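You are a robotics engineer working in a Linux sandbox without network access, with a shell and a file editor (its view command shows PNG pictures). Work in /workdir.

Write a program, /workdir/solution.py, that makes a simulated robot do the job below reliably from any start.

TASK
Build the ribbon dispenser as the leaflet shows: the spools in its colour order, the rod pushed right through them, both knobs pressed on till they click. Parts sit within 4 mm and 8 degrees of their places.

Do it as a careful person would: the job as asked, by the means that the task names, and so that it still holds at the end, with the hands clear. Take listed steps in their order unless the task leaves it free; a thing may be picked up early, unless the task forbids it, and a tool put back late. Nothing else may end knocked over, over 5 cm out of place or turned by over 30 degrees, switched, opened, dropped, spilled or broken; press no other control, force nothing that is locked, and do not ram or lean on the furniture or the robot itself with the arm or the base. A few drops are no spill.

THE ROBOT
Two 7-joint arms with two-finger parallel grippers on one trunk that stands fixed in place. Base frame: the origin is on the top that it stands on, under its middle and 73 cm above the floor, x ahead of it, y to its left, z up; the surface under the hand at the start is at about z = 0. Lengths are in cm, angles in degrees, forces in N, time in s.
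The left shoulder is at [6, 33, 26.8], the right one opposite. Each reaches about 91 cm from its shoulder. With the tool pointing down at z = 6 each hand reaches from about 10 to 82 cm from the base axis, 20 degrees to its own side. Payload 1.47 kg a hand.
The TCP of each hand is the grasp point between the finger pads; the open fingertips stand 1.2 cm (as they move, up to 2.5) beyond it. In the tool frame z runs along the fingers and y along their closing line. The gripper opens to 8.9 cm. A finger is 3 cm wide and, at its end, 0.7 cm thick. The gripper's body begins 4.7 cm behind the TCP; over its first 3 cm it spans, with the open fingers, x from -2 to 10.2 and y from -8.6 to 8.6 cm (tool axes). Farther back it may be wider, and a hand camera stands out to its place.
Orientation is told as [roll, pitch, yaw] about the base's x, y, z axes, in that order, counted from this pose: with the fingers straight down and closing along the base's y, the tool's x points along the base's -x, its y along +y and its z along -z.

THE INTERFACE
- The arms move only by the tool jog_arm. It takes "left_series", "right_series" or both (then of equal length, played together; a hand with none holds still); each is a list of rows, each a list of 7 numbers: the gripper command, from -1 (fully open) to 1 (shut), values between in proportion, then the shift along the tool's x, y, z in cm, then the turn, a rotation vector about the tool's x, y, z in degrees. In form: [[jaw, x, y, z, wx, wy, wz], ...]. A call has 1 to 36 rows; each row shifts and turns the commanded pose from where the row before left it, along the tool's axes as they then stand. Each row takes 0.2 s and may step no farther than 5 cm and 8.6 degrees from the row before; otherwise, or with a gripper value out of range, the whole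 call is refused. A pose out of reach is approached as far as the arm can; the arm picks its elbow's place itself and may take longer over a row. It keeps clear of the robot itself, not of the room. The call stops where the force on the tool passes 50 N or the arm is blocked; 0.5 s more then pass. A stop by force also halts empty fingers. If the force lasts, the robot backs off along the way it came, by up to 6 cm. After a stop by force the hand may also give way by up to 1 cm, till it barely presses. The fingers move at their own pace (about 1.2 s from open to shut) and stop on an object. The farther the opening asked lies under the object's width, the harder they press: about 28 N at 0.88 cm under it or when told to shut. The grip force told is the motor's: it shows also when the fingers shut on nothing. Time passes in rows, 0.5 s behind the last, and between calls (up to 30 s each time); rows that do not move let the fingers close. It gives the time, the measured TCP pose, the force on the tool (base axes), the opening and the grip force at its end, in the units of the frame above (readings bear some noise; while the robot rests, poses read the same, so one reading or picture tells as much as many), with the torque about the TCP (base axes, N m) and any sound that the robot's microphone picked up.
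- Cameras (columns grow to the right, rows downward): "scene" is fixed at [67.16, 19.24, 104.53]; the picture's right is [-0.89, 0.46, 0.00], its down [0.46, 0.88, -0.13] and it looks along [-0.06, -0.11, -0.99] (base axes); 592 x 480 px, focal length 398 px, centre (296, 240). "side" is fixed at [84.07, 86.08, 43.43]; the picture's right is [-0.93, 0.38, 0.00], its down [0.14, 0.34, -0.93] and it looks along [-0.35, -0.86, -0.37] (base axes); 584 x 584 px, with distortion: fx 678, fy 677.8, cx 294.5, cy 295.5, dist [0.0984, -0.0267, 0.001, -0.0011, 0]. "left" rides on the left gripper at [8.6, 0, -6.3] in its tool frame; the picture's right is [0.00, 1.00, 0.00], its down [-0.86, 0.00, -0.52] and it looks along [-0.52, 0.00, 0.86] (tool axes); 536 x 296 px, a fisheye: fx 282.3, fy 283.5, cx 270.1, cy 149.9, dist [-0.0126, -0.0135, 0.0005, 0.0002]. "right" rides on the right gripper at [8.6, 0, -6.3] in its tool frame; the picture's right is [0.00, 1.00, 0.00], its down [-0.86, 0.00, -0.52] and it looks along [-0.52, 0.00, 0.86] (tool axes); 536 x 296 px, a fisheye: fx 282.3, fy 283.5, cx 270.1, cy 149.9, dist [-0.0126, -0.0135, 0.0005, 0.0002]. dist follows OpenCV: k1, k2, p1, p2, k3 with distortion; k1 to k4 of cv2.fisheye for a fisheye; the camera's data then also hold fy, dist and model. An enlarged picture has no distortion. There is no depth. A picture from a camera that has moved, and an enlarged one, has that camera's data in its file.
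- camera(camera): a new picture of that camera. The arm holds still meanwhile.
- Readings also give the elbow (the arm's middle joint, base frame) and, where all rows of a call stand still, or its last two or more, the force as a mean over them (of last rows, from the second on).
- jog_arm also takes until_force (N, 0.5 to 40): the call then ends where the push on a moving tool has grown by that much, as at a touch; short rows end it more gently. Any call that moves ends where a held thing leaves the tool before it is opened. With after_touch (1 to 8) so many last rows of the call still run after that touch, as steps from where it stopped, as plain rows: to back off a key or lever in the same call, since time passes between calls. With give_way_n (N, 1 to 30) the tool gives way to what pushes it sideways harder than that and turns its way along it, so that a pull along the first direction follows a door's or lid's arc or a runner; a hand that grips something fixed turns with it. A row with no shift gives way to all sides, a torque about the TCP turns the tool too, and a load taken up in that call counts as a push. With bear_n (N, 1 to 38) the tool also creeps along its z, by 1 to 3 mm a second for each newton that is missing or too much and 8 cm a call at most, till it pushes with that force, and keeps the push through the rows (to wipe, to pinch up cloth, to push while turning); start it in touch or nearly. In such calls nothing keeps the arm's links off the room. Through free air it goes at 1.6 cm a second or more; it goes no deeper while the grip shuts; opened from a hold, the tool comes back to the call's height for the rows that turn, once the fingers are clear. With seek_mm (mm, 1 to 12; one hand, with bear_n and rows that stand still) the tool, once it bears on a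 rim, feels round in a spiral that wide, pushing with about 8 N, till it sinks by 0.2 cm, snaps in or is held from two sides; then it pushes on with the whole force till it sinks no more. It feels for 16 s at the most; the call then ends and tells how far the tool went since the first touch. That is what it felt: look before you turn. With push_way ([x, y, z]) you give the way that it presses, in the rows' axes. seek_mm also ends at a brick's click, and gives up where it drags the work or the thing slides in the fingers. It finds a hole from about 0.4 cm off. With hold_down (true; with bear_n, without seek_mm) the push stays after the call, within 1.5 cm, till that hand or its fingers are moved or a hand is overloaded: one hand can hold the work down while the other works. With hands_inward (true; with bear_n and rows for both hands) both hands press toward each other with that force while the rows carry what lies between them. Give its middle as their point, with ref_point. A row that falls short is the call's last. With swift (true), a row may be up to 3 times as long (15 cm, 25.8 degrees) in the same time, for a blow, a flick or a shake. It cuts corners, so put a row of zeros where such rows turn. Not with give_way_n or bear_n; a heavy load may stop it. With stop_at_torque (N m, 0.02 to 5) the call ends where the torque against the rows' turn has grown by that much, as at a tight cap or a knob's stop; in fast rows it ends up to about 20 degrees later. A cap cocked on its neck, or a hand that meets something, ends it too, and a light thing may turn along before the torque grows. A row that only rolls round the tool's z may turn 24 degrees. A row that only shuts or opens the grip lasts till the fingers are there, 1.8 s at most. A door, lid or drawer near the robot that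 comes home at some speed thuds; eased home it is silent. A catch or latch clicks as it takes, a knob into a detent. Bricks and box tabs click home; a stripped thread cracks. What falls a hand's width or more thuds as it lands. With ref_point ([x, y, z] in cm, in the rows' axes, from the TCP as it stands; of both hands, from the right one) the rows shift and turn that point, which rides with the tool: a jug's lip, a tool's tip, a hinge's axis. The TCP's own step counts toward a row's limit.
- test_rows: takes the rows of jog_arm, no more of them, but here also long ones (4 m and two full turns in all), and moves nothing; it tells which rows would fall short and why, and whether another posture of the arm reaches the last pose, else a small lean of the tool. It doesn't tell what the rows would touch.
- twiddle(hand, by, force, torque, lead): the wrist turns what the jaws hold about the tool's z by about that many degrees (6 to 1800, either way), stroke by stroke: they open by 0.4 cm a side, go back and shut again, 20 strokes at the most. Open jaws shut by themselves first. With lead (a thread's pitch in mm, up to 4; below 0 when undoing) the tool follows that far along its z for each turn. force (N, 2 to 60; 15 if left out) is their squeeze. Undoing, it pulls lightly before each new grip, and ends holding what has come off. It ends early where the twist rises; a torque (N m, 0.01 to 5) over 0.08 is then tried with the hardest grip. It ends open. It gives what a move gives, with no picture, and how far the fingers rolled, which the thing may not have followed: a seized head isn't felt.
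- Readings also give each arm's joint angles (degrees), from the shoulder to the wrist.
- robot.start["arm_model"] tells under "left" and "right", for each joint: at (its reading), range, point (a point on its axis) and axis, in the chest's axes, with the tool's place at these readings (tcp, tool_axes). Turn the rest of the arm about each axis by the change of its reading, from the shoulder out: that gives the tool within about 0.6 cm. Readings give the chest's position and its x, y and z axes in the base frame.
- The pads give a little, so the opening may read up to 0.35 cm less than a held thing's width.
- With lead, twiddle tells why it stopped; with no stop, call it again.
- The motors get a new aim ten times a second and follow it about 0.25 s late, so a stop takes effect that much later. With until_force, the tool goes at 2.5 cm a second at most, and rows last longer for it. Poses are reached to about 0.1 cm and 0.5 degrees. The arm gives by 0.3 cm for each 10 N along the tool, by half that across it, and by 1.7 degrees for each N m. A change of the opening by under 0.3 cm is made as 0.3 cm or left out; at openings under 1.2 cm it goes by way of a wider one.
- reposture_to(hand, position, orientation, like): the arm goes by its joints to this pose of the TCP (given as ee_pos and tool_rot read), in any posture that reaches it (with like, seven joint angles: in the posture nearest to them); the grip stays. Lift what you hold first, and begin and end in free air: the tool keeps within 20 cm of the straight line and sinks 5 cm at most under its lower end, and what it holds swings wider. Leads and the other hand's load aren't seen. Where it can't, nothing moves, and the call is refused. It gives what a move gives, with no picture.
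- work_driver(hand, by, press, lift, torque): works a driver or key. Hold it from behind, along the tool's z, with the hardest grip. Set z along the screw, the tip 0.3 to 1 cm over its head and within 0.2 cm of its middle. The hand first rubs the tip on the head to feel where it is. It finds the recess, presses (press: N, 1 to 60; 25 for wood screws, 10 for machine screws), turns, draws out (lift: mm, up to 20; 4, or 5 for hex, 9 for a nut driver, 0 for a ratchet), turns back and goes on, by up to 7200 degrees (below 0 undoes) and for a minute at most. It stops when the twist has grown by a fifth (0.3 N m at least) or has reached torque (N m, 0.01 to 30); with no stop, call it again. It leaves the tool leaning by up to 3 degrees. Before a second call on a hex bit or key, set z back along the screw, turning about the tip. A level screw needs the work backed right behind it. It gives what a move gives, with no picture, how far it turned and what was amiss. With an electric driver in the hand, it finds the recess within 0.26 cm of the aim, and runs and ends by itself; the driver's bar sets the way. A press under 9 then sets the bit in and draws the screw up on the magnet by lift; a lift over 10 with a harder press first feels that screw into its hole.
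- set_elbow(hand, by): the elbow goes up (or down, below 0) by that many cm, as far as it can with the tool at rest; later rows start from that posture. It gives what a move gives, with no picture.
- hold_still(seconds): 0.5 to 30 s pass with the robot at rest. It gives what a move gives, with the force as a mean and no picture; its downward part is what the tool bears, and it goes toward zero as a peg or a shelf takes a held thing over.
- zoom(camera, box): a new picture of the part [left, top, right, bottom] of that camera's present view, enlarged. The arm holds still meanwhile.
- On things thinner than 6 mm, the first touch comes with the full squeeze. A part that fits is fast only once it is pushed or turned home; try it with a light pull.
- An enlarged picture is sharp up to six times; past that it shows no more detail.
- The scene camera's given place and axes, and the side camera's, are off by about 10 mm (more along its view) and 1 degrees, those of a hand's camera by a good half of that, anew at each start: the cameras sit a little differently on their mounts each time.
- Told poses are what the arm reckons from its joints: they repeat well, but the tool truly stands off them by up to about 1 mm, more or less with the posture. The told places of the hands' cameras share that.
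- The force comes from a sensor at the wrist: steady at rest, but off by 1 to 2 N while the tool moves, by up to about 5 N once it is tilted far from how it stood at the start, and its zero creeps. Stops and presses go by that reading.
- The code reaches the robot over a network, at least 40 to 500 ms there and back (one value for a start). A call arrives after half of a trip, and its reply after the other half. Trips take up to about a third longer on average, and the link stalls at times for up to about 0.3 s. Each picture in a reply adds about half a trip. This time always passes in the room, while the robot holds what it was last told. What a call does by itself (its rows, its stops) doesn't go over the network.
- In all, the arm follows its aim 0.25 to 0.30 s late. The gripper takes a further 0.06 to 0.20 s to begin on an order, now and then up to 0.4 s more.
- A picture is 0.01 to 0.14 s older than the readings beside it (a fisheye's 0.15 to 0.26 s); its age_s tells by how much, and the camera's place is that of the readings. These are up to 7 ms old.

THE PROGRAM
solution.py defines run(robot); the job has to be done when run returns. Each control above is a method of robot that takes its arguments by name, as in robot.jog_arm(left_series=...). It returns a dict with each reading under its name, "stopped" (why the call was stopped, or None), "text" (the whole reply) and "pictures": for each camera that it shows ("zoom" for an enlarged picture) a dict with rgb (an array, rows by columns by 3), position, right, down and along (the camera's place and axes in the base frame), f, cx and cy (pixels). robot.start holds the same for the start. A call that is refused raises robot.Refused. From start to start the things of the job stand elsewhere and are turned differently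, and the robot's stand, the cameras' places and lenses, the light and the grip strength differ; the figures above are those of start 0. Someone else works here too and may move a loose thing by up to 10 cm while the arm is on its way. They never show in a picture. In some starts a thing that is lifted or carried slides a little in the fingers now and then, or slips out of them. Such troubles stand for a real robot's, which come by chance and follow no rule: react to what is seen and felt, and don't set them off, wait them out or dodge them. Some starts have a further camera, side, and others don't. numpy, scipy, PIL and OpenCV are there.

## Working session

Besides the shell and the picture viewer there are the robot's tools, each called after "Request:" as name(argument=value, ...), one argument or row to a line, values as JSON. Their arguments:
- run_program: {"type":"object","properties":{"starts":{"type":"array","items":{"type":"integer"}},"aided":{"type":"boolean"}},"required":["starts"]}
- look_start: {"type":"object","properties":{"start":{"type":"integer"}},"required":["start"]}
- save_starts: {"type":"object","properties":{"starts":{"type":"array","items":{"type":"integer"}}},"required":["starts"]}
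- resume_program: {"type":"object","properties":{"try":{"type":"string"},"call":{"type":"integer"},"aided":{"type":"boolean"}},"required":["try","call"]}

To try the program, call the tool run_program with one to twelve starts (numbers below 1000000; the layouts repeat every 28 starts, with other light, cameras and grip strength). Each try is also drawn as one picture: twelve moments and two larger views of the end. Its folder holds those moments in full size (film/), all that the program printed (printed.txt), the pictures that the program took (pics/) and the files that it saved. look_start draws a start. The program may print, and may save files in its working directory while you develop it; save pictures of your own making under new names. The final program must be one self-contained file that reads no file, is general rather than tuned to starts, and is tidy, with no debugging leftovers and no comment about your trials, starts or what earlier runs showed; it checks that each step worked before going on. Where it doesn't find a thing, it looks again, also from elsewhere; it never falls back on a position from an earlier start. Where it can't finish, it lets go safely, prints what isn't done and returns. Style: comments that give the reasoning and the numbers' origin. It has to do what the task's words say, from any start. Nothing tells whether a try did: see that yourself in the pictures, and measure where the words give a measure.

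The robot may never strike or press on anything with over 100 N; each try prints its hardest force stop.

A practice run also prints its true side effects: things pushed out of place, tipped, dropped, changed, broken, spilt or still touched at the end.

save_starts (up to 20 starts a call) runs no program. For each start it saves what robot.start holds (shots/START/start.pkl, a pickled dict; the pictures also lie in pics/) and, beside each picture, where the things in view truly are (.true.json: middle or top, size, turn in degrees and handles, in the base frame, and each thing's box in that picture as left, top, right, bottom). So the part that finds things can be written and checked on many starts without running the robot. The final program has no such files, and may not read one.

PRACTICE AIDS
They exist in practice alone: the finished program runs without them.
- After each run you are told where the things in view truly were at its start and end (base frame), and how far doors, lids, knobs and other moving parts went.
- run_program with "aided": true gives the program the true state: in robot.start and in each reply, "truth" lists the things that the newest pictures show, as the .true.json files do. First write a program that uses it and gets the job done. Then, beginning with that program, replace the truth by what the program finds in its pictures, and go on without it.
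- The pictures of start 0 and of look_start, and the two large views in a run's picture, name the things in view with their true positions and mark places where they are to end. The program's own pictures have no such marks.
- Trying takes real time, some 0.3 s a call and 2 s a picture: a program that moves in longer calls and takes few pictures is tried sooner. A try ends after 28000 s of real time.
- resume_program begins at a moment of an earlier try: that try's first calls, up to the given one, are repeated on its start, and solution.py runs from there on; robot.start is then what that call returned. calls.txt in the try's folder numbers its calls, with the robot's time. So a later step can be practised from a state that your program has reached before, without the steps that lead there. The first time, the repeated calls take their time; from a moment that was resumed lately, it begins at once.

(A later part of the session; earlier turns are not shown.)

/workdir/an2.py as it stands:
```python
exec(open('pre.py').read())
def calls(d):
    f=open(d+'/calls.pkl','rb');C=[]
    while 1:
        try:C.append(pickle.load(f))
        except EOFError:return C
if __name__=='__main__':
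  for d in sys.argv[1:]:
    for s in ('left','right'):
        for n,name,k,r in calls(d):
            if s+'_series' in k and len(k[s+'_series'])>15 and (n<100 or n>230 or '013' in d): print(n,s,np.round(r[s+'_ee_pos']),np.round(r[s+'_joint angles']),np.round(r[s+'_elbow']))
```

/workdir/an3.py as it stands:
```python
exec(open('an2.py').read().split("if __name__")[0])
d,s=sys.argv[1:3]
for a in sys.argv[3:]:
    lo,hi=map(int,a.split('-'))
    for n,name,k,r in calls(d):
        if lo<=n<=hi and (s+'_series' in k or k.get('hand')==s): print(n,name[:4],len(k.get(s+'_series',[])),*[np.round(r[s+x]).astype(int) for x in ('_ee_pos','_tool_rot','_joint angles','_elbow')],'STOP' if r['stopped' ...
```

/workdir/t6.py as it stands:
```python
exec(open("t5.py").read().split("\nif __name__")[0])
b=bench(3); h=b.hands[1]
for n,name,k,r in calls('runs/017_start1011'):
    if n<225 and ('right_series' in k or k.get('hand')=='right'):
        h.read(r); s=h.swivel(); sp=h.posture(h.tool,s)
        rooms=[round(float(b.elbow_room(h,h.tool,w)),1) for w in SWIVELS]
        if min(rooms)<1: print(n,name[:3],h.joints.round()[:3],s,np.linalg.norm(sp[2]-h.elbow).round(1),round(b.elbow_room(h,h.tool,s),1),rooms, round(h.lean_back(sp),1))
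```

```bash
cd /workdir && grep -c steer_elbow solution.py && sed -i '1s/.*/exec(open("t5.py").read().split("\\nif __name__")[0])/' t6.py && python3 t6.py 2>&1 | tail -70
```

```text
2
60 jog [ 10.  52. -11.] 10 0.1 2.0 [0.7, 1.5, 2.0, 2.0, 2.0, 2.0, 2.0] -23.7
61 jog [ 8. 56. -9.] 10 0.2 2.0 [0.1, 0.9, 1.6, 2.0, 2.0, 2.0, 2.0] -25.0
62 jog [  8.  56. -10.] 10 0.2 2.0 [0.2, 0.9, 1.6, 2.0, 2.0, 2.0, 2.0] -25.0
65 jog [ 8. 60. -9.] 10 0.2 2.0 [-0.7, 0.2, 0.9, 1.6, 2.0, 2.0, 2.0] -26.2
66 jog [ 8. 61. -9.] 10 0.2 1.9 [-0.8, 0.1, 0.8, 1.5, 2.0, 2.0, 2.0] -26.4
67 jog [ 8. 61. -9.] 10 0.2 1.9 [-0.8, 0.1, 0.8, 1.5, 2.0, 2.0, 2.0] -26.4
68 jog [ 8. 59. -9.] 10 0.2 2.0 [-0.4, 0.4, 1.1, 1.8, 2.0, 2.0, 2.0] -25.9
104 jog [ 21.  52. -22.] 15 0.4 2.0 [0.7, 1.6, 2.0, 2.0, 2.0, 2.0, 2.0] -23.3
105 jog [ 22.  54. -23.] 20 0.3 2.0 [0.4, 1.4, 2.0, 2.0, 2.0, 2.0, 2.0] -24.1
106 jog [ 22.  56. -25.] 20 0.1 2.0 [0.2, 1.1, 2.0, 2.0, 2.0, 2.0, 2.0] -24.6
107 jog [ 22.  59. -26.] 20 0.4 2.0 [-0.2, 0.8, 1.7, 2.0, 2.0, 2.0, 2.0] -25.3
108 jog [ 22.  60. -26.] 25 0.4 2.0 [-0.3, 0.7, 1.5, 2.0, 2.0, 2.0, 2.0] -25.6
111 jog [ 18.  68. -25.] 25 0.3 2.0 [-1.6, -0.6, 0.3, 1.1, 1.8, 2.0, 2.0] -27.7
112 jog [ 18.  69. -25.] 25 0.2 2.0 [-1.7, -0.8, 0.2, 1.0, 1.6, 2.0, 2.0] -27.8
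113 jog [ 18.  69. -25.] 25 0.2 2.0 [-1.8, -0.8, 0.2, 0.9, 1.6, 2.0, 2.0] -27.9
114 jog [ 18.  67. -25.] 25 0.3 2.0 [-1.3, -0.4, 0.5, 1.3, 1.9, 2.0, 2.0] -27.4
115 jog [ 18.  65. -25.] 25 0.3 2.0 [-0.9, 0.0, 0.8, 1.5, 2.0, 2.0, 2.0] -27.0
116 jog [ 18.  63. -25.] 20 0.3 2.0 [-0.6, 0.4, 1.1, 1.8, 2.0, 2.0, 2.0] -26.5
117 rep [ 8. 61. -3.] 0 0.1 1.8 [-0.6, 0.4, 1.1, 1.8, 2.0, 2.0, 2.0] -26.4
150 rep [ 17.  50. -14.] 10 0.3 2.0 [0.9, 1.9, 2.0, 2.0, 2.0, 2.0, 2.0] -22.9
151 rep [ 26.  53. -32.] 25 0.4 2.0 [0.9, 1.9, 2.0, 2.0, 2.0, 2.0, 2.0] -23.2
152 jog [ 20.  63. -30.] 30 0.2 2.0 [-0.3, 0.6, 1.3, 2.0, 2.0, 2.0, 2.0] -26.4
153 jog [ 20.  63. -30.] 30 0.2 2.0 [-0.4, 0.5, 1.3, 1.9, 2.0, 2.0, 2.0] -26.5
156 jog [ 20.  65. -28.] 25 0.3 2.0 [-0.8, 0.2, 1.0, 1.7, 2.0, 2.0, 2.0] -26.8
157 jog [ 20.  65. -28.] 30 0.3 2.0 [-0.9, 0.1, 0.9, 1.7, 2.0, 2.0, 2.0] -26.9
158 jog [ 20.  65. -28.] 30 0.3 2.0 [-0.9, 0.1, 0.9, 1.7, 2.0, 2.0, 2.0] -26.9
159 jog [ 20.  64. -28.] 30 0.4 2.0 [-0.6, 0.4, 1.2, 1.9, 2.0, 2.0, 2.0] -26.6
196 jog [ 18.  53. -22.] 15 0.4 2.0 [0.7, 1.6, 2.0, 2.0, 2.0, 2.0, 2.0] -23.6
197 jog [ 19.  55. -23.] 15 0.5 2.0 [0.4, 1.2, 2.0, 2.0, 2.0, 2.0, 2.0] -24.3
198 jog [ 19.  57. -23.] 20 0.4 2.0 [0.0, 0.9, 1.7, 2.0, 2.0, 2.0, 2.0] -24.9
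199 jog [ 19.  60. -24.] 20 0.4 2.0 [-0.4, 0.5, 1.3, 2.0, 2.0, 2.0, 2.0] -25.6
202 jog [ 14.  69. -22.] 20 0.2 1.6 [-2.0, -1.1, -0.2, 0.6, 1.3, 2.0, 2.0] -27.9
203 jog [ 13.  71. -22.] 20 0.2 1.3 [-2.2, -1.3, -0.4, 0.4, 1.1, 1.7, 2.0] -28.2
204 jog [ 14.  71. -22.] 20 0.2 1.3 [-2.2, -1.3, -0.4, 0.4, 1.1, 1.8, 2.0] -28.2
205 jog [ 14.  68. -22.] 20 0.3 1.7 [-1.7, -0.8, 0.0, 0.8, 1.5, 2.0, 2.0] -27.7
206 rep [ 24.  74. -45.] 45 0.2 2.0 [-1.7, -0.8, 0.0, 0.8, 1.5, 2.0, 2.0] -27.6
207 jog [ 24.  72. -45.] 45 0.3 2.0 [-1.3, -0.4, 0.5, 1.1, 1.8, 2.0, 2.0] -27.3
208 jog [ 24.  69. -45.] 40 0.4 2.0 [-0.8, 0.1, 0.8, 1.5, 2.0, 2.0, 2.0] -26.8
209 rep [ 7. 62. -7.] 5 0.3 1.7 [-0.8, 0.0, 0.8, 1.5, 2.0, 2.0, 2.0] -26.6
```

Request:
run_program(
  starts=[1015,1016,1018,1034,1037,1039],
)

```text
start 1015: the program ran to its end; ended at 1000 s after 609 calls; force stops 0; side effects: none; picture: runs/018_start1015/film.png
truly, at the start (base frame, cm): dispenser end plate middle [44.0, -32.0, 4.7], turned 90.0 degrees; dispenser end plate middle [44.0, -26.0, 4.7], turned 90.0 degrees; red ribbon spool middle [57.2, -24.8, 4.0], turned 90.0 degrees; orange ribbon spool middle [57.3, 25.0, 4.0], turned 90.0 degrees; yellow ribbon spool middle [57.2, -33.2, 4.0], turned 90.0 degrees; green ribbon spool middle [57.3, 16.6, 4.0], turned 90.0 degrees; teal ribbon spool middle [57.2, -20.6, 4.0], turned 90.0 degrees; blue ribbon spool middle [57.3, 33.4, 4.0], turned 90.0 degrees; purple ribbon spool middle [57.2, -37.4, 4.0], turned 90.0 degrees; pink ribbon spool middle [57.3, 29.2, 4.0], turned 90.0 degrees; white ribbon spool middle [57.2, -29.0, 4.0], turned 90.0 degrees; black ribbon spool middle [57.3, 20.8, 4.0], turned 90.0 degrees; dispenser rod middle [53.9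, -2.1, 3.1], turned 90.0 degrees; ribbon guide bar middle [60.0, -2.0, 1.6], turned 90.0 degrees; push-on knob middle [48.0, 20.0, 2.0], turned 90.0 degrees; push-on knob middle [48.0, 27.0, 2.0], turned 90.0 degrees
truly, at the end (base frame, cm): dispenser end plate middle [41.1, -14.9, 4.9], turned 90.0 degrees; dispenser end plate middle [41.0, 10.7, 4.9], turned 90.0 degrees; red ribbon spool middle [41.1, -12.7, 4.8], turned 90.0 degrees; orange ribbon spool middle [41.0, -10.4, 4.8], turned 90.0 degrees; yellow ribbon spool middle [40.9, -8.0, 4.8], turned 90.0 degrees; green ribbon spool middle [41.1, -5.6, 4.8], turned 90.0 degrees; teal ribbon spool middle [40.9, -3.3, 4.8], turned 90.0 degrees; blue ribbon spool middle [41.0, -0.9, 4.8], turned 90.0 degrees; purple ribbon spool middle [40.9, 1.4, 4.8], turned 90.0 degrees; pink ribbon spool middle [41.1, 3.8, 4.8], turned 90.0 degrees; white ribbon spool middle [40.9, 6.1, 4.8], turned 90.0 degrees; black ribbon spool middle [41.1, 8.5, 4.8], turned 90.0 degrees; dispenser rod middle [41.0, -1.7, 4.6], turned 90.0 degrees; ribbon guide bar middle [46.2, -2.1, 4.1], turned 90.0 degrees; push-on knob middle [46.3, -12.6, 5.5], turned 60.0 degrees; push-on knob middle [46.2, 8.4, 5.5], turned 60.0 degrees
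rod: the rod isn't where it should be
The dispenser is built.

start 1016: the program ran to its end; ended at 1205 s after 697 calls; force stops 0; side effects: none; picture: runs/018_start1016/film.png
truly, at the start (base frame, cm): dispenser end plate middle [44.0, -32.0, 4.7], turned 90.0 degrees; dispenser end plate middle [44.0, -26.0, 4.7], turned 90.0 degrees; red ribbon spool middle [57.2, -24.8, 4.0], turned 90.0 degrees; orange ribbon spool middle [57.3, 25.0, 4.0], turned 90.0 degrees; yellow ribbon spool middle [57.2, -33.2, 4.0], turned 90.0 degrees; green ribbon spool middle [57.3, 16.6, 4.0], turned 90.0 degrees; teal ribbon spool middle [57.2, -20.6, 4.0], turned 90.0 degrees; blue ribbon spool middle [57.3, 33.4, 4.0], turned 90.0 degrees; purple ribbon spool middle [57.2, -37.4, 4.0], turned 90.0 degrees; pink ribbon spool middle [57.3, 29.2, 4.0], turned 90.0 degrees; white ribbon spool middle [57.2, -29.0, 4.0], turned 90.0 degrees; black ribbon spool middle [57.3, 20.8, 4.0], turned 90.0 degrees; dispenser rod middle [53.9, -2.1, 3.1], turned 90.0 degrees; ribbon guide bar middle [60.0, -2.0, 1.6], turned 90.0 degrees; push-on knob middle [48.0, 20.0, 2.0], turned 90.0 degrees; push-on knob middle [48.0, 27.0, 2.0], turned 90.0 degrees
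truly, at the end (base frame, cm): dispenser end plate middle [41.1, -14.9, 4.9], turned 90.0 degrees; dispenser end plate middle [41.1, 10.7, 4.9], turned 90.0 degrees; red ribbon spool middle [40.9, -12.7, 4.8], turned 90.0 degrees; orange ribbon spool middle [41.0, -10.3, 4.8], turned 90.0 degrees; yellow ribbon spool middle [41.0, -8.0, 4.8], turned 90.0 degrees; green ribbon spool middle [41.0, -5.6, 4.8], turned 90.0 degrees; teal ribbon spool middle [41.0, -3.3, 4.8], turned 90.0 degrees; blue ribbon spool middle [40.9, -0.8, 4.8], turned 90.0 degrees; purple ribbon spool middle [41.0, 1.5, 4.8], turned 90.0 degrees; pink ribbon spool middle [41.0, 3.8, 4.8], turned 90.0 degrees; white ribbon spool middle [41.1, 6.2, 4.8], turned 90.0 degrees; black ribbon spool middle [40.9, 8.7, 4.8], turned 90.0 degrees; dispenser rod middle [41.1, -1.7, 4.6], turned 89.0 degrees; ribbon guide bar middle [46.3, -2.1, 4.1], turned 90.0 degrees; push-on knob middle [46.4, -12.5, 5.5], turned 60.0 degrees; push-on knob middle [46.3, 8.5, 5.5], turned 61.0 degrees
rod: the rod isn't where it should be
The dispenser is built.

start 1018: the program ran to its end; ended at 616 s after 333 calls; force stops 0; side effects: none; picture: runs/018_start1018/film.png
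truly, at the start (base frame, cm): dispenser end plate middle [75.0, -41.0, 4.7], turned 135.0 degrees; dispenser end plate middle [70.7, -36.7, 4.7], turned 135.0 degrees; red ribbon spool middle [79.2, -26.5, 4.0], turned 135.0 degrees; orange ribbon spool middle [44.0, 8.7, 4.0], turned 135.0 degrees; yellow ribbon spool middle [85.2, -32.5, 4.0], turned 135.0 degrees; green ribbon spool middle [50.0, 2.7, 4.0], turned 135.0 degrees; teal ribbon spool middle [76.3, -23.5, 4.0], turned 135.0 degrees; blue ribbon spool middle [38.1, 14.6, 4.0], turned 135.0 degrees; purple ribbon spool middle [88.2, -35.4, 4.0], turned 135.0 degrees; pink ribbon spool middle [41.0, 11.7, 4.0], turned 135.0 degrees; white ribbon spool middle [82.2, -29.5, 4.0], turned 135.0 degrees; black ribbon spool middle [47.0, 5.7, 4.0], turned 135.0 degrees; dispenser rod middle [60.8, -12.8, 3.1], turned 135.0 degrees; ribbon guide bar middle [65.1, -8.5, 1.6], turned 135.0 degrees; push-on knob middle [41.0, -1.4, 2.0], turned 135.0 degrees; push-on knob middle [36.1, 3.5, 2.0], turned 135.0 degrees
truly, at the end (base frame, cm): dispenser end plate middle [75.0, -41.0, 4.7], turned 135.0 degrees; dispenser end plate middle [70.7, -36.7, 4.7], turned 135.0 degrees; red ribbon spool middle [59.3, -29.2, 4.8], turned 135.0 degrees; orange ribbon spool middle [57.6, -27.7, 4.8], turned 135.0 degrees; yellow ribbon spool middle [55.8, -26.2, 4.8], turned 134.0 degrees; green ribbon spool middle [54.0, -24.5, 4.8], turned 135.0 degrees; teal ribbon spool middle [76.3, -23.6, 4.0], turned 135.0 degrees; blue ribbon spool middle [38.1, 14.6, 4.0], turned 135.0 degrees; purple ribbon spool middle [88.2, -35.4, 4.0], turned 135.0 degrees; pink ribbon spool middle [41.0, 11.6, 4.0], turned 135.0 degrees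; white ribbon spool middle [82.2, -29.5, 4.0], turned 135.0 degrees; black ribbon spool middle [47.0, 5.7, 4.0], turned 135.0 degrees; dispenser rod middle [60.8, -12.8, 3.1], turned 135.0 degrees; ribbon guide bar middle [65.1, -8.5, 1.6], turned 135.0 degrees; push-on knob middle [41.0, -1.4, 2.0], turned 135.0 degrees; push-on knob middle [36.1, 3.5, 2.0], turned 135.0 degrees
teal spool: no free way for the right hand
teal spool: no free way for the right hand
teal spool: no free way for the right hand
teal spool: no free way for the right hand
teal spool: no free way for the right hand
teal spool: no free way for the right hand
teal spool: no free way for the right hand
Stopped: the teal spool can't be put in its place
Not done: teal spool, blue spool, purple spool, pink spool, white spool, black spool, first end plate, second end plate, rod, guide bar, first knob, second knob.

start 1034: the program ran to its end; ended at 1681 s after 1105 calls; force stops 0; side effects: none; picture: runs/018_start1034/film.png
truly, at the start (base frame, cm): dispenser end plate middle [75.0, -41.0, 4.7], turned 135.0 degrees; dispenser end plate middle [70.7, -36.7, 4.7], turned 135.0 degrees; red ribbon spool middle [79.2, -26.5, 4.0], turned 135.0 degrees; orange ribbon spool middle [44.0, 8.7, 4.0], turned 135.0 degrees; yellow ribbon spool middle [85.2, -32.5, 4.0], turned 135.0 degrees; green ribbon spool middle [50.0, 2.7, 4.0], turned 135.0 degrees; teal ribbon spool middle [76.3, -23.5, 4.0], turned 135.0 degrees; blue ribbon spool middle [38.1, 14.6, 4.0], turned 135.0 degrees; purple ribbon spool middle [88.2, -35.4, 4.0], turned 135.0 degrees; pink ribbon spool middle [41.0, 11.7, 4.0], turned 135.0 degrees; white ribbon spool middle [82.2, -29.5, 4.0],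 turned 135.0 degrees; black ribbon spool middle [47.0, 5.7, 4.0], turned 135.0 degrees; dispenser rod middle [60.8, -12.8, 3.1], turned 135.0 degrees; ribbon guide bar middle [65.1, -8.5, 1.6], turned 135.0 degrees; push-on knob middle [41.0, -1.4, 2.0], turned 135.0 degrees; push-on knob middle [36.1, 3.5, 2.0], turned 135.0 degrees
truly, at the end (base frame, cm): dispenser end plate middle [42.5, -12.9, 4.9], turned 135.0 degrees; dispenser end plate middle [60.8, -30.9, 4.9], turned 135.0 degrees; red ribbon spool middle [59.3, -29.3, 4.8], turned 135.0 degrees; orange ribbon spool middle [57.5, -27.7, 4.8], turned 135.0 degrees; yellow ribbon spool middle [55.8, -26.1, 4.8], turned 135.0 degrees; green ribbon spool middle [54.1, -24.5, 4.8], turned 136.0 degrees; teal ribbon spool middle [52.3, -22.8, 4.8], turned 135.0 degrees; blue ribbon spool middle [50.7, -21.1, 4.8], turned 135.0 degrees; purple ribbon spool middle [49.0, -19.6, 4.8], turned 135.0 degrees; pink ribbon spool middle [47.3, -17.8, 4.8], turned 135.0 degrees; white ribbon spool middle [45.7, -16.3, 4.8], turned 135.0 degrees; black ribbon spool middle [44.2, -14.4, 4.8], turned 135.0 degrees; dispenser rod middle [51.4, -21.5, 4.6], turned 136.0 degrees; ribbon guide bar middle [55.2, -18.2, 4.1], turned 135.0 degrees; push-on knob middle [41.0, -1.4, 2.0], turned 135.0 degrees; push-on knob middle [68.8, -22.8, 2.0], turned -49.0 degrees
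rod: the rod isn't where it should be
first knob: the first knob doesn't go in
first knob: the first knob doesn't go in
first knob: the first knob isn't home
first knob: no grasp for the first knob
first knob: no grasp for the first knob
first knob: no grasp for the first knob
first knob: no grasp for the first knob
Stopped: the first knob can't be put in its place
Not done: first knob, second knob.

start 1037: the program ran to its end; ended at 1030 s after 642 calls; force stops 0; side effects: none; picture: runs/018_start1037/film.png
truly, at the start (base frame, cm): dispenser end plate middle [44.0, -32.0, 4.7], turned 90.0 degrees; dispenser end plate middle [44.0, -26.0, 4.7], turned 90.0 degrees; red ribbon spool middle [57.2, -24.8, 4.0], turned 90.0 degrees; orange ribbon spool middle [57.3, 25.0, 4.0], turned 90.0 degrees; yellow ribbon spool middle [57.2, -33.2, 4.0], turned 90.0 degrees; green ribbon spool middle [57.3, 16.6, 4.0], turned 90.0 degrees; teal ribbon spool middle [57.2, -20.6, 4.0], turned 90.0 degrees; blue ribbon spool middle [57.3, 33.4, 4.0], turned 90.0 degrees; purple ribbon spool middle [57.2, -37.4, 4.0], turned 90.0 degrees; pink ribbon spool middle [57.3, 29.2, 4.0], turned 90.0 degrees; white ribbon spool middle [57.2, -29.0, 4.0], turned 90.0 degrees; black ribbon spool middle [57.3, 20.8, 4.0], turned 90.0 degrees; dispenser rod middle [53.9, -2.1, 3.1], turned 90.0 degrees; ribbon guide bar middle [60.0, -2.0, 1.6], turned 90.0 degrees; push-on knob middle [48.0, 20.0, 2.0], turned 90.0 degrees; push-on knob middle [48.0, 27.0, 2.0], turned 90.0 degrees
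truly, at the end (base frame, cm): dispenser end plate middle [41.1, -14.8, 4.9], turned 90.0 degrees; dispenser end plate middle [41.0, 10.8, 4.9], turned 90.0 degrees; red ribbon spool middle [41.0, -12.7, 4.8], turned 90.0 degrees; orange ribbon spool middle [41.1, -10.3, 4.8], turned 89.0 degrees; yellow ribbon spool middle [41.0, -7.9, 4.8], turned 91.0 degrees; green ribbon spool middle [41.1, -5.6, 4.8], turned 90.0 degrees; teal ribbon spool middle [41.0, -3.2, 4.8], turned 90.0 degrees; blue ribbon spool middle [41.1, -0.8, 4.8], turned 90.0 degrees; purple ribbon spool middle [41.0, 1.5, 4.8], turned 90.0 degrees; pink ribbon spool middle [40.9, 3.9, 4.8], turned 90.0 degrees; white ribbon spool middle [41.0, 6.2, 4.8], turned 90.0 degrees; black ribbon spool middle [40.9, 8.6, 4.8], turned 90.0 degrees; dispenser rod middle [41.0, -1.7, 4.6], turned 90.0 degrees; ribbon guide bar middle [46.3, -2.1, 4.1], turned 90.0 degrees; push-on knob middle [46.3, 8.5, 5.5], turned 75.0 degrees; push-on knob middle [46.4, -12.5, 5.5], turned 46.0 degrees
rod: the rod isn't where it should be
The dispenser is built.

start 1039: the program ran to its end; ended at 519 s after 306 calls; force stops 0; side effects: none; picture: runs/018_start1039/film.png
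truly, at the start (base frame, cm): dispenser end plate middle [75.0, -41.0, 4.7], turned 135.0 degrees; dispenser end plate middle [70.7, -36.7, 4.7], turned 135.0 degrees; red ribbon spool middle [79.2, -26.5, 4.0], turned 135.0 degrees; orange ribbon spool middle [44.0, 8.7, 4.0], turned 135.0 degrees; yellow ribbon spool middle [85.2, -32.5, 4.0], turned 135.0 degrees; green ribbon spool middle [50.0, 2.7, 4.0], turned 135.0 degrees; teal ribbon spool middle [76.3, -23.5, 4.0], turned 135.0 degrees; blue ribbon spool middle [38.1, 14.6, 4.0], turned 135.0 degrees; purple ribbon spool middle [88.2, -35.4, 4.0], turned 135.0 degrees; pink ribbon spool middle [41.0, 11.7, 4.0], turned 135.0 degrees; white ribbon spool middle [82.2, -29.5, 4.0], turned 135.0 degrees; black ribbon spool middle [47.0, 5.7, 4.0], turned 135.0 degrees; dispenser rod middle [60.8, -12.8, 3.1], turned 135.0 degrees; ribbon guide bar middle [65.1, -8.5, 1.6], turned 135.0 degrees; push-on knob middle [41.0, -1.4, 2.0], turned 135.0 degrees; push-on knob middle [36.1, 3.5, 2.0], turned 135.0 degrees
truly, at the end (base frame, cm): dispenser end plate middle [75.0, -41.0, 4.7], turned 135.0 degrees; dispenser end plate middle [70.7, -36.7, 4.7], turned 135.0 degrees; red ribbon spool middle [59.3, -29.2, 4.8], turned 135.0 degrees; orange ribbon spool middle [57.6, -27.7, 4.8], turned 135.0 degrees; yellow ribbon spool middle [55.8, -26.1, 4.8], turned 135.0 degrees; green ribbon spool middle [54.0, -24.5, 4.8], turned 135.0 degrees; teal ribbon spool middle [76.3, -23.6, 4.0], turned 134.0 degrees; blue ribbon spool middle [38.1, 14.6, 4.0], turned 135.0 degrees; purple ribbon spool middle [88.2, -35.4, 4.0], turned 135.0 degrees; pink ribbon spool middle [41.0, 11.6, 4.0], turned 135.0 degrees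; white ribbon spool middle [82.2, -29.5, 4.0], turned 135.0 degrees; black ribbon spool middle [47.0, 5.7, 4.0], turned 135.0 degrees; dispenser rod middle [60.8, -12.8, 3.1], turned 135.0 degrees; ribbon guide bar middle [65.1, -8.5, 1.6], turned 135.0 degrees; push-on knob middle [41.0, -1.4, 2.0], turned 135.0 degrees; push-on knob middle [36.1, 3.5, 2.0], turned 135.0 degrees
teal spool: no free way for the right hand
teal spool: no free way for the right hand
teal spool: no free way for the right hand
teal spool: no free way for the right hand
teal spool: no free way for the right hand
teal spool: no free way for the right hand
teal spool: no free way for the right hand
Stopped: the teal spool can't be put in its place
Not done: teal spool, blue spool, purple spool, pink spool, white spool, black spool, first end plate, second end plate, rod, guide bar, first knob, second knob.
```

```bash
cd /workdir; grep -v "hardest\|repostured" runs/018_start1039/log.txt | sed -n '/== teal spool 0/,/== teal spool 2/p'; python3 an3.py runs/018_start1039 right 150-200 | tail -30; grep -v "hardest\|repostured" runs/018_start1034/log.txt | sed -n '/== rod 0/,/== first knob 1/p' | cut -c1-200
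```

```text
== teal spool 0 call 180 t 304.6
leaflet 0.75 [ 37.84 -44.7   13.23]
  search [0.36, 0.3, 0.11, 0.09, 0.07, 0.24, 0.05]
  search [0.34, 0.36, 0.18, 0.15, 0.13, 0.18, 0.13, 0.39]
  search [0.66, 0.41, 0.44, 0.4, 0.39, 0.46, 0.38, 0.4]
examine teal spool 0.83 [ 16.23 -18.61   0.81  -0.05   0.    -0.68]
 off teal spool 23.84 -0.69
plan teal spool right 7.29 (([-0.04, -0.04,  0.  ]), (126.42650858151205)) (([ 0.,  0., -0.]), (122.13995031679565)) 4748 2
MISHAP no free way for the right hand 209
== teal spool 1 call 210 t 359.0
examine teal spool 0.73 [ 16.25 -18.6    0.52   0.61  -0.    -0.92]
 off teal spool 23.86 -0.97
plan teal spool right 7.35 (([ 0.44,  0.42, -0.  ]), (126.17970055900253)) (([ 0.,  0., -0.]), (122.13995031679565)) 4773 2
MISHAP no free way for the right hand 225
== teal spool 2 call 226 t 384.6
153 jog_ 1 [ 55 -25   8] [  0 -31 -45] [ 16  13  -1 132 -57  32 -71] [ 17 -30  54] 
154 jog_ 13 [ 55 -25   6] [  0 -31 -45] [ 17  16  -1 131 -60  30 -68] [ 18 -29  54] STOP
155 jog_ 3 [ 55 -25   6] [  0 -31 -45] [ 17  16  -1 131 -60  30 -68] [ 18 -29  54] 
156 jog_ 5 [ 53 -23  11] [  0 -31 -45] [ 18   8   2 134 -52  36 -73] [ 15 -30  55] 
159 jog_ 9 [50  3 11] [  0   0 -45] [ 23  27  20 103 -12  52 -88] [ 22 -24  51] 
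160 jog_ 1 [50  3 10] [  0   0 -45] [ 22  27  20 103 -11  51 -88] [ 22 -25  51] 
163 jog_ 9 [50  3  6] [  0   0 -45] [ 23  32  19 104 -13  46 -87] [ 23 -24  49] 
164 jog_ 3 [50  3  5] [  0   0 -45] [ 23  32  18 104 -14  46 -86] [ 24 -24  49] 
165 jog_ 3 [50  3  6] [  0   0 -45] [ 23  32  18 104 -14  45 -87] [ 24 -24  49] 
166 jog_ 5 [50  3  8] [  0   0 -45] [ 23  30  19 104 -13  48 -87] [ 23 -24  50] 
167 jog_ 18 [ 53 -21  13] [  0   0 -45] [   0   10   15  121   -4   49 -118] [ 16 -32  55] 
168 jog_ 4 [ 54 -24   9] [  0   0 -45] [  -2   14   13  123   -5   43 -121] [ 18 -32  54] 
169 jog_ 4 [ 54 -24   8] [  0   0 -45] [  -2   16   12  124   -5   41 -121] [ 19 -32  54] 
174 jog_ 1 [ 54 -24   8] [  0   0 -45] [  -2   16   12  124   -5   41 -121] [ 19 -32  54] 
175 jog_ 5 [ 54 -24   8] [  0   0 -45] [  -2   16   12  124   -5   40 -121] [ 19 -32  54] 
176 jog_ 13 [ 54 -24   6] [  0   0 -45] [  -2   18   12  124   -6   38 -120] [ 20 -32  53] STOP
177 jog_ 3 [ 54 -24   6] [  0   0 -45] [  -2   18   12  124   -6   38 -120] [ 20 -32  53] 
178 jog_ 6 [ 54 -24  11] [  0   0 -45] [  -2   12   13  122   -4   46 -122] [ 17 -32  54] 
181 jog_ 9 [ 52 -33  26] [  0   0 -93] [ -8  -4   8 115   0  68 -88] [  9 -33  56] 
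182 jog_ 9 [ 49 -47  36] [   0    0 -164] [-18  -6   0 102   0  84 -34] [  8 -34  56] 
183 jog_ 2 [ 48 -50  38] [   0    0 -180] [-20  -4  -1  96   0  88 -22] [  9 -34  56] 
194 jog_ 9 [ 65 -32  27] [  6  11 136] [ -2  20   9  86 -16  73  55] [ 21 -33  53] 
195 jog_ 7 [ 75 -21  16] [  0  20 107] [ 15  53   2  53 -22  75  95] [ 31 -26  40] 
198 jog_ 9 [ 74 -23  16] [  0  16 153] [ -1  39  16  79 -24  53  50] [ 28 -32  46] 
199 jog_ 7 [ 74 -25  15] [   0   20 -172] [-14  35  26  91 -22  38  13] [ 27 -36  48] 
200 repo 0 [ 74 -25  15] [   0   20 -172] [ 7 32  0 92  0 36 -1] [ 26 -31  49] 
== rod 0 call 407 t 689.0
 off rod 12.89 -1.7
plan rod left 3.21 (([ 0.02,  0.02, -0.  ]), (-5.60582594817501)) (([ 0.,  0., -0.]), (7.329273972990251)) 1866 2
measure rod 0.82 [51.83 -3.76  3.11] [ 0.15 -0.03 -0.    0.    0.    0.06]
 at False [-0.07 -0.02 -0.02  0.1  -0.07 -0.15] [-0.3 -0.1  0. ]
 grip 1.75 [-0.3 -0.5  0.1]
 load 0.74 [-0.07  0.    0.    0.    0.    0.05] 0.79 [-0.18 -0.04  0.08 -0.   -0.   -0.06] 1.75
 tip 0.79 [0.04 0.02 0.06] 0.67 [ 0.13 -0.09  0.1 ]
 push False [[0.0, 20.64, -0.04], [0.02, -7.26, 0.03]] [-0.3  0.2 -0.7]
 load 0.73 [-0.   -0.01  0.   -0.    0.    0.05] 0.73 [-0.02 -0.01  0.01 -0.   -0.    0.03] 1.75
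 push False [[-0.04, 11.94, -0.07], [-0.09, -15.96, -0.15]] [-0.1  0.  -0.6]
 load 0.71 [ 0.   -0.   -0.    0.    0.    0.08] 0.71 [ 0.02 -0.01 -0.02 -0.    0.    0.08] 1.75
 push False [[-0.06, 3.26, -0.02], [-0.1, -24.64, -0.1]] [-0.5  0.  -0.4]
 load 0.77 [-0.01 -0.03  0.   -0.    0.    0.01] 0.75 [-0.1  -0.02  0.07 -0.    0.    0.  ] 1.75
 push False [[0.01, 0.7, -0.04], [-0.09, -27.2, -0.06]] [-0.4 -0.2 -0.4]
 push True [[0.01, -0.02, -0.03], [-0.04, -27.92, -0.0]] [-0.8  0.2 -0.5]
measure rod 0.0 [ 42.39 -12.67   4.87] [ 0.  0.  0. -0. -0.  0.]
MISHAP the rod isn't where it should be 454
== rod 1 call 455 t 794.4
examine rod 0.76 [ 0.01 13.04  1.19 -0.56  0.41  0.14]
 off rod 0.07 -0.32
 off rod 0.07 -0.32
 base 0.6 601 [-0.01 -0.05  0.05] 0.61 [-0.01 -0.05  0.11]
 inspect rod 0.75 108 ((0.09717882645434162), (-0.053582407278057964))
== guide bar 0 call 483 t 834.2
 off guide bar 13.7 -2.49
plan guide bar right 6.96 (([-0.02, -0.02,  0.  ]), (-64.2292993417488)) (([ 0.,  0., -0.]), (-57.78033229012976)) 4 2
measure guide bar 0.95 [64.91 -8.4   1.61] [-0.08  0.02 -0.   -0.31 -0.   -0.52]
 at False [ 0.03 -0.04  0.06  0.1  -0.34 -0.11] [-0.1  0.5  0. ]
 grip 1.61 [-0.1  0.5  0.8]
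 load 0.92 [-0.03 -0.06 -0.    0.    0.82 -0.12] 0.93 [-0.03 -0.06 -0.07  0.    0.44 -0.12] 1.61
 base 0.37 107 [0.01 0.   0.  ] 0.34 [-0.11  0.51 -0.  ]
 hover [ 0.02 -0.01 -0.03  0.1  -0.04  0.01]
 down True 1.96 [-0.05 -0.02 -1.93 -0.2   0.26  0.11] [-1.7  0.9  1.2]
   press [ 57.87 -20.63   8.26] [-0.4  0.7  0.6]
   press [ 57.86 -20.61   8.21] [-2.1  0.8  3.6]
   press [ 57.84 -20.61   8.19] [-2.8  1.6  5.2]
   press [ 57.72 -20.66   7.73] [ 0.4  1.6 -0.2]
   press [ 57.74 -20.65   7.63] [ 0.6  1.  -0.1]
   press [ 57.77 -20.65   7.41] [0.6 0.6 0. ]
   press [ 57.73 -20.66   7.38] [2.4 1.8 0.4]
   press [ 57.73 -20.66   7.13] [0.4 1.3 0.7]
   press [ 57.73 -20.65   7.02] [1.7 1.7 0.6]
   press [ 57.7  -20.65   6.84] [1.9 2.5 0.7]
   press [ 57.7  -20.65   6.67] [1.9 2.7 0.9]
   press [ 57.71 -20.65   6.48] [1.  1.8 0.7]
   eased [ 57.71 -20.65   6.48] [0.3 1.3 0.5]
 load 0.87 [-0.    0.   -0.    0.    0.01  0.04] 0.87 [-0.    0.   -0.07  0.   -0.12  0.08] 1.61
 pressed 0.11
measure guide bar 0.9 [ 55.2  -18.18   4.1 ] [-0.17  0.16 -0.01 -0.1  -0.   -0.32]
 off guide bar 0.27 0.0
 top -0.03 [-0.3  0.3  1.2]
   press [ 55.4  -18.18   7.02] [1.3 0.1 2.5]
   press [ 55.38 -18.17   7.01] [1.2 0.8 5.8]
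   press [ 55.39 -18.17   7.01] [-0.8  0.1  9.6]
   eased [ 55.36 -18.19   7.02] [0.2 0.2 1.5]
 top -0.02 0
== first knob 0 call 528 t 895.6
 off first knob 39.5 -3.5
plan first knob right 4.68 (([-0.01,  0.01,  0.  ]), (40.09468247394187)) (([ 0.,  0., -0.]), (38.14281291613659)) 1438 2
measure first knob 0.88 [36.06  3.44  1.11] [ 0.19 -0.   -0.   -0.03 -0.03  0.  ]
 at False [-0.03 -0.06  0.05  0.03 -0.09 -0.38] [ 0.1  0.6 -0.1]
 grip 1.78 [0.1 0.5 0.1]
 load 0.8 [-0.02 -0.04  0.   -0.   -0.47 -0.  ] 0.82 [-0.12 -0.05  0.09  0.01 -1.29  0.  ] 1.78
 base 0.55 236 [-0.02  0.03 -0.  ] 0.42 [ 0.83  0.04 -0.  ]
 hover [-0.05  0.   -0.06 -0.23  0.12 -0.08]
 down True 0.89 [ 0.01  0.08 -0.89 -0.23  0.12 -0.08] [-0.2  0.8  0.1]
   press [ 62.86 -25.56   8.22] [-0.4  0.4  1.9]
   press [ 62.86 -25.56   8.22] [-0.7  0.3  5. ]
   press [ 62.86 -25.56   8.22] [-2.6 -0.1  8.4]
   eased [ 62.8  -25.52   8.21] [-0.8  1.   0.6]
 load 0.81 [-0.   -0.01  0.    0.   -0.15  0.  ] 0.82 [-0.09 -0.01  0.08 -0.01 -0.75  0.  ] 1.78
 pressed 0.89
 load 0.81 [ 0.    0.01  0.   -0.   -0.1  -0.  ] 0.82 [-0.09  0.    0.09  0.01 -0.68  0.  ] 1.78
 base 0.54 241 [-0. -0. -0.] 0.43 [ 0.87 -0.   -0.  ]
 hover [ 0.05  0.    0.01 -0.23 -0.14 -0.08]
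 down True 0.88 [ 0.04  0.04 -0.88 -0.23 -0.14 -0.08] [-0.1  0.9  0.5]
   press [ 62.85 -25.52   8.21] [0.3 0.6 2.1]
   press [ 62.84 -25.52   8.21] [-0.2  0.2  5.4]
   press [ 62.84 -25.52   8.21] [-1.4  0.9  8.5]
   press [ 62.84 -25.52   8.21] [-1.3  1.   8.4]
   press [ 62.84 -25.53   8.21] [0.1 0.6 9.1]
   eased [ 62.76 -25.52   8.23] [0.  0.5 0.8]
 load 0.82 [-0.   -0.    0.    0.01 -0.38  0.  ] 0.83 [-0.08 -0.    0.07  0.01 -0.93  0.  ] 1.78
 pressed 0.91
 load 0.8 [ 0.   -0.    0.    0.    0.05  0.  ] 0.82 [-0.09  0.    0.08  0.01 -0.57  0.  ] 1.78
 base 0.51 248 [ 0.01 -0.01 -0.  ] 0.45 [ 0.88 -0.01 -0.  ]
 hover [ 0.03  0.02  0.06 -0.12  0.23 -0.08]
 down True 0.88 [ 0.09  0.04 -0.87 -0.12  0.23 -0.08] [0.  0.8 0.5]
   press [ 62.82 -25.42   8.2 ] [0.8 0.7 1.9]
   press [ 62.82 -25.42   8.2 ] [-1.8  0.5  6.3]
   press [ 62.79 -25.43   8.22] [-0.2  1.3  6.8]
   press [ 62.78 -25.43   8.22] [-0.3  0.9  9.3]
   eased [ 62.67 -25.38   8.18] [-0.2  0.8  1.1]
 load 0.8 [ 0.    0.01  0.   -0.   -0.25 -0.  ] 0.81 [-0.07  0.01  0.06 -0.   -0.72 -0.  ] 1.78
 pressed 0.88
 load 0.81 [-0.   0.   0.   0.  -0.1  0. ] 0.82 [-0.07 -0.    0.06  0.01 -0.52  0.  ] 1.78
 base 0.55 248 [ 0.    0.01 -0.  ] 0.45 [ 0.88  0.01 -0.  ]
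 hover [ 0.05 -0.   -0.01 -0.12 -0.12 -0.18]
 down True 0.89 [ 0.1   0.05 -0.88 -0.12 -0.12 -0.08] [-0.5  0.9  0.2]
   press [ 62.99 -25.62   8.22] [0.2 0.6 1.9]
   press [ 63.   -25.63   8.22] [-1.7  1.4  5.5]
   press [ 62.99 -25.63   8.22] [-1.7  1.1  8.1]
   press [ 62.98 -25.63   8.22] [-1.   0.8  9.2]
   eased [ 62.92 -25.7    8.23] [-0.2  1.2  0.6]
 load 0.81 [ 0.   -0.01  0.    0.01  0.08  0.  ] 0.82 [-0.07 -0.    0.06  0.   -0.09  0.  ] 1.78
 pressed 0.91
 load 0.79 [-0.   -0.    0.    0.01 -0.03  0.  ] 0.8 [-0.09  0.01  0.09 -0.   -0.61 -0.  ] 1.78
 base 0.53 246 [-0.   -0.01 -0.  ] 0.46 [ 0.87 -0.01 -0.  ]
 hover [ 0.04 -0.05  0.01 -0.11 -0.07  0.42]
 down True 0.87 [ 0.13 -0.02 -0.86 -0.11 -0.07  0.42] [-0.2  0.8  0.7]
   press [ 62.85 -25.38   8.19] [-0.4  1.1  2. ]
   press [ 62.87 -25.38   8.19] [-2.5  0.8  5.9]
   press [ 62.87 -25.38   8.19] [-1.8  0.5  6.8]
   press [ 62.86 -25.39   8.19] [-0.8  1.3  9.1]
   eased [ 62.72 -25.48   8.21] [-0.2  0.7  1.2]
 load 0.82 [-0.    0.01  0.    0.01 -0.46  0.  ] 0.83 [-0.05  0.01  0.04  0.01 -0.58 -0.  ] 1.78
 pressed 0.89
 load 0.81 [ 0.    0.01  0.   -0.    0.02 -0.  ] 0.82 [-0.09  0.    0.08  0.01 -0.69  0.  ] 1.78
 base 0.55 241 [-0.01  0.01 -0.  ] 0.45 [ 0.89  0.01 -0.  ]
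 hover [ 0.05  0.06 -0.02 -0.1   0.29  0.42]
 down True 0.88 [ 0.11  0.05 -0.87 -0.1   0.19  0.42] [0.3 0.6 0.7]
   press [ 62.85 -25.64   8.21] [0.5 0.  2.7]
   press [ 62.84 -25.64   8.21] [0.7 0.8 4.9]
   press [ 62.84 -25.64   8.21] [-0.1  0.7  6.6]
   press [ 62.84 -25.65   8.21] [-2.1  0.6 10.1]
   eased [ 62.8  -25.65   8.21] [-0.6  0.5  1.5]
 load 0.83 [-0.   -0.    0.    0.01 -0.3   0.  ] 0.83 [-0.06 -0.    0.05  0.01 -0.79  0.  ] 1.78
 pressed 0.89
 load 0.81 [-0.   -0.    0.    0.01  0.15  0.  ] 0.82 [-0.07  0.    0.07 -0.   -0.28 -0.  ] 1.78
 base 0.54 244 [-0.01  0.   -0.  ] 0.43 [ 0.91  0.   -0.  ]
 hover [-0.01  0.03 -0.02 -0.07  0.13 -0.08]
 down True 0.85 [ 0.04  0.08 -0.85 -0.07  0.03 -0.08] [-0.1  0.6  0.4]
   press [ 62.71 -25.63   8.2 ] [0.4 0.3 2. ]
   press [ 62.7  -25.63   8.2 ] [-0.2 -0.1  5.2]
   press [ 62.7  -25.63   8.2 ] [-0.3  0.9  6.5]
   press [ 62.69 -25.63   8.2 ] [-0.2  0.4  8.7]
   eased [ 62.58 -25.62   8.17] [ 0.1 -0.4  0.4]
 load 0.8 [-0.    0.    0.    0.01 -0.43  0.  ] 0.8 [-0.02  0.01  0.02 -0.   -0.7  -0.  ] 1.78
 pressed 0.87
 load 0.81 [ 0.    0.    0.   -0.   -0.09 -0.  ] 0.82 [-0.06  0.    0.05 -0.   -0.52 -0.  ] 1.78
 base 0.55 248 [ 0.01  0.   -0.  ] 0.46 [ 0.91  0.   -0.  ]
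 hover [ 0.03  0.05 -0.08  0.23  0.02 -0.08]
 down True 0.87 [ 0.11  0.05 -0.86  0.13  0.02 -0.08] [0.1 1.  0.3]
   press [ 62.96 -25.57   8.19] [0.5 1.4 1.9]
   press [ 62.96 -25.57   8.19] [0.  0.9 5.2]
   press [ 62.96 -25.57   8.19] [-1.1  1.   6.9]
   press [ 62.96 -25.57   8.19] [-2.2  0.7  8.7]
   eased [ 62.9  -25.63   8.19] [-0.1  0.9  1.2]
 load 0.84 [-0.   -0.    0.    0.01 -0.19  0.  ] 0.84 [-0.05 -0.    0.04  0.   -0.61  0.  ] 1.78
 pressed 0.87
MISHAP the first knob doesn't go in 651
 load 0.8 [ 0.    0.01  0.   -0.02  0.05 -0.  ] 0.81 [-0.08  0.    0.08 -0.   -0.31 -0.  ] 1.78
 base 0.46 37 [-0.   -0.02  0.  ] 0.44 [ 0.51 -0.06 -0.  ]
 hover [ 0.   -0.04  0.02 -0.28  0.09  0.01]
 down True -0.03 [-0.01 -0.01  0.04 -0.28  0.09  0.01] [-0.4  0.8  0.3]
== first knob 1 call 664 t 1050.9
```

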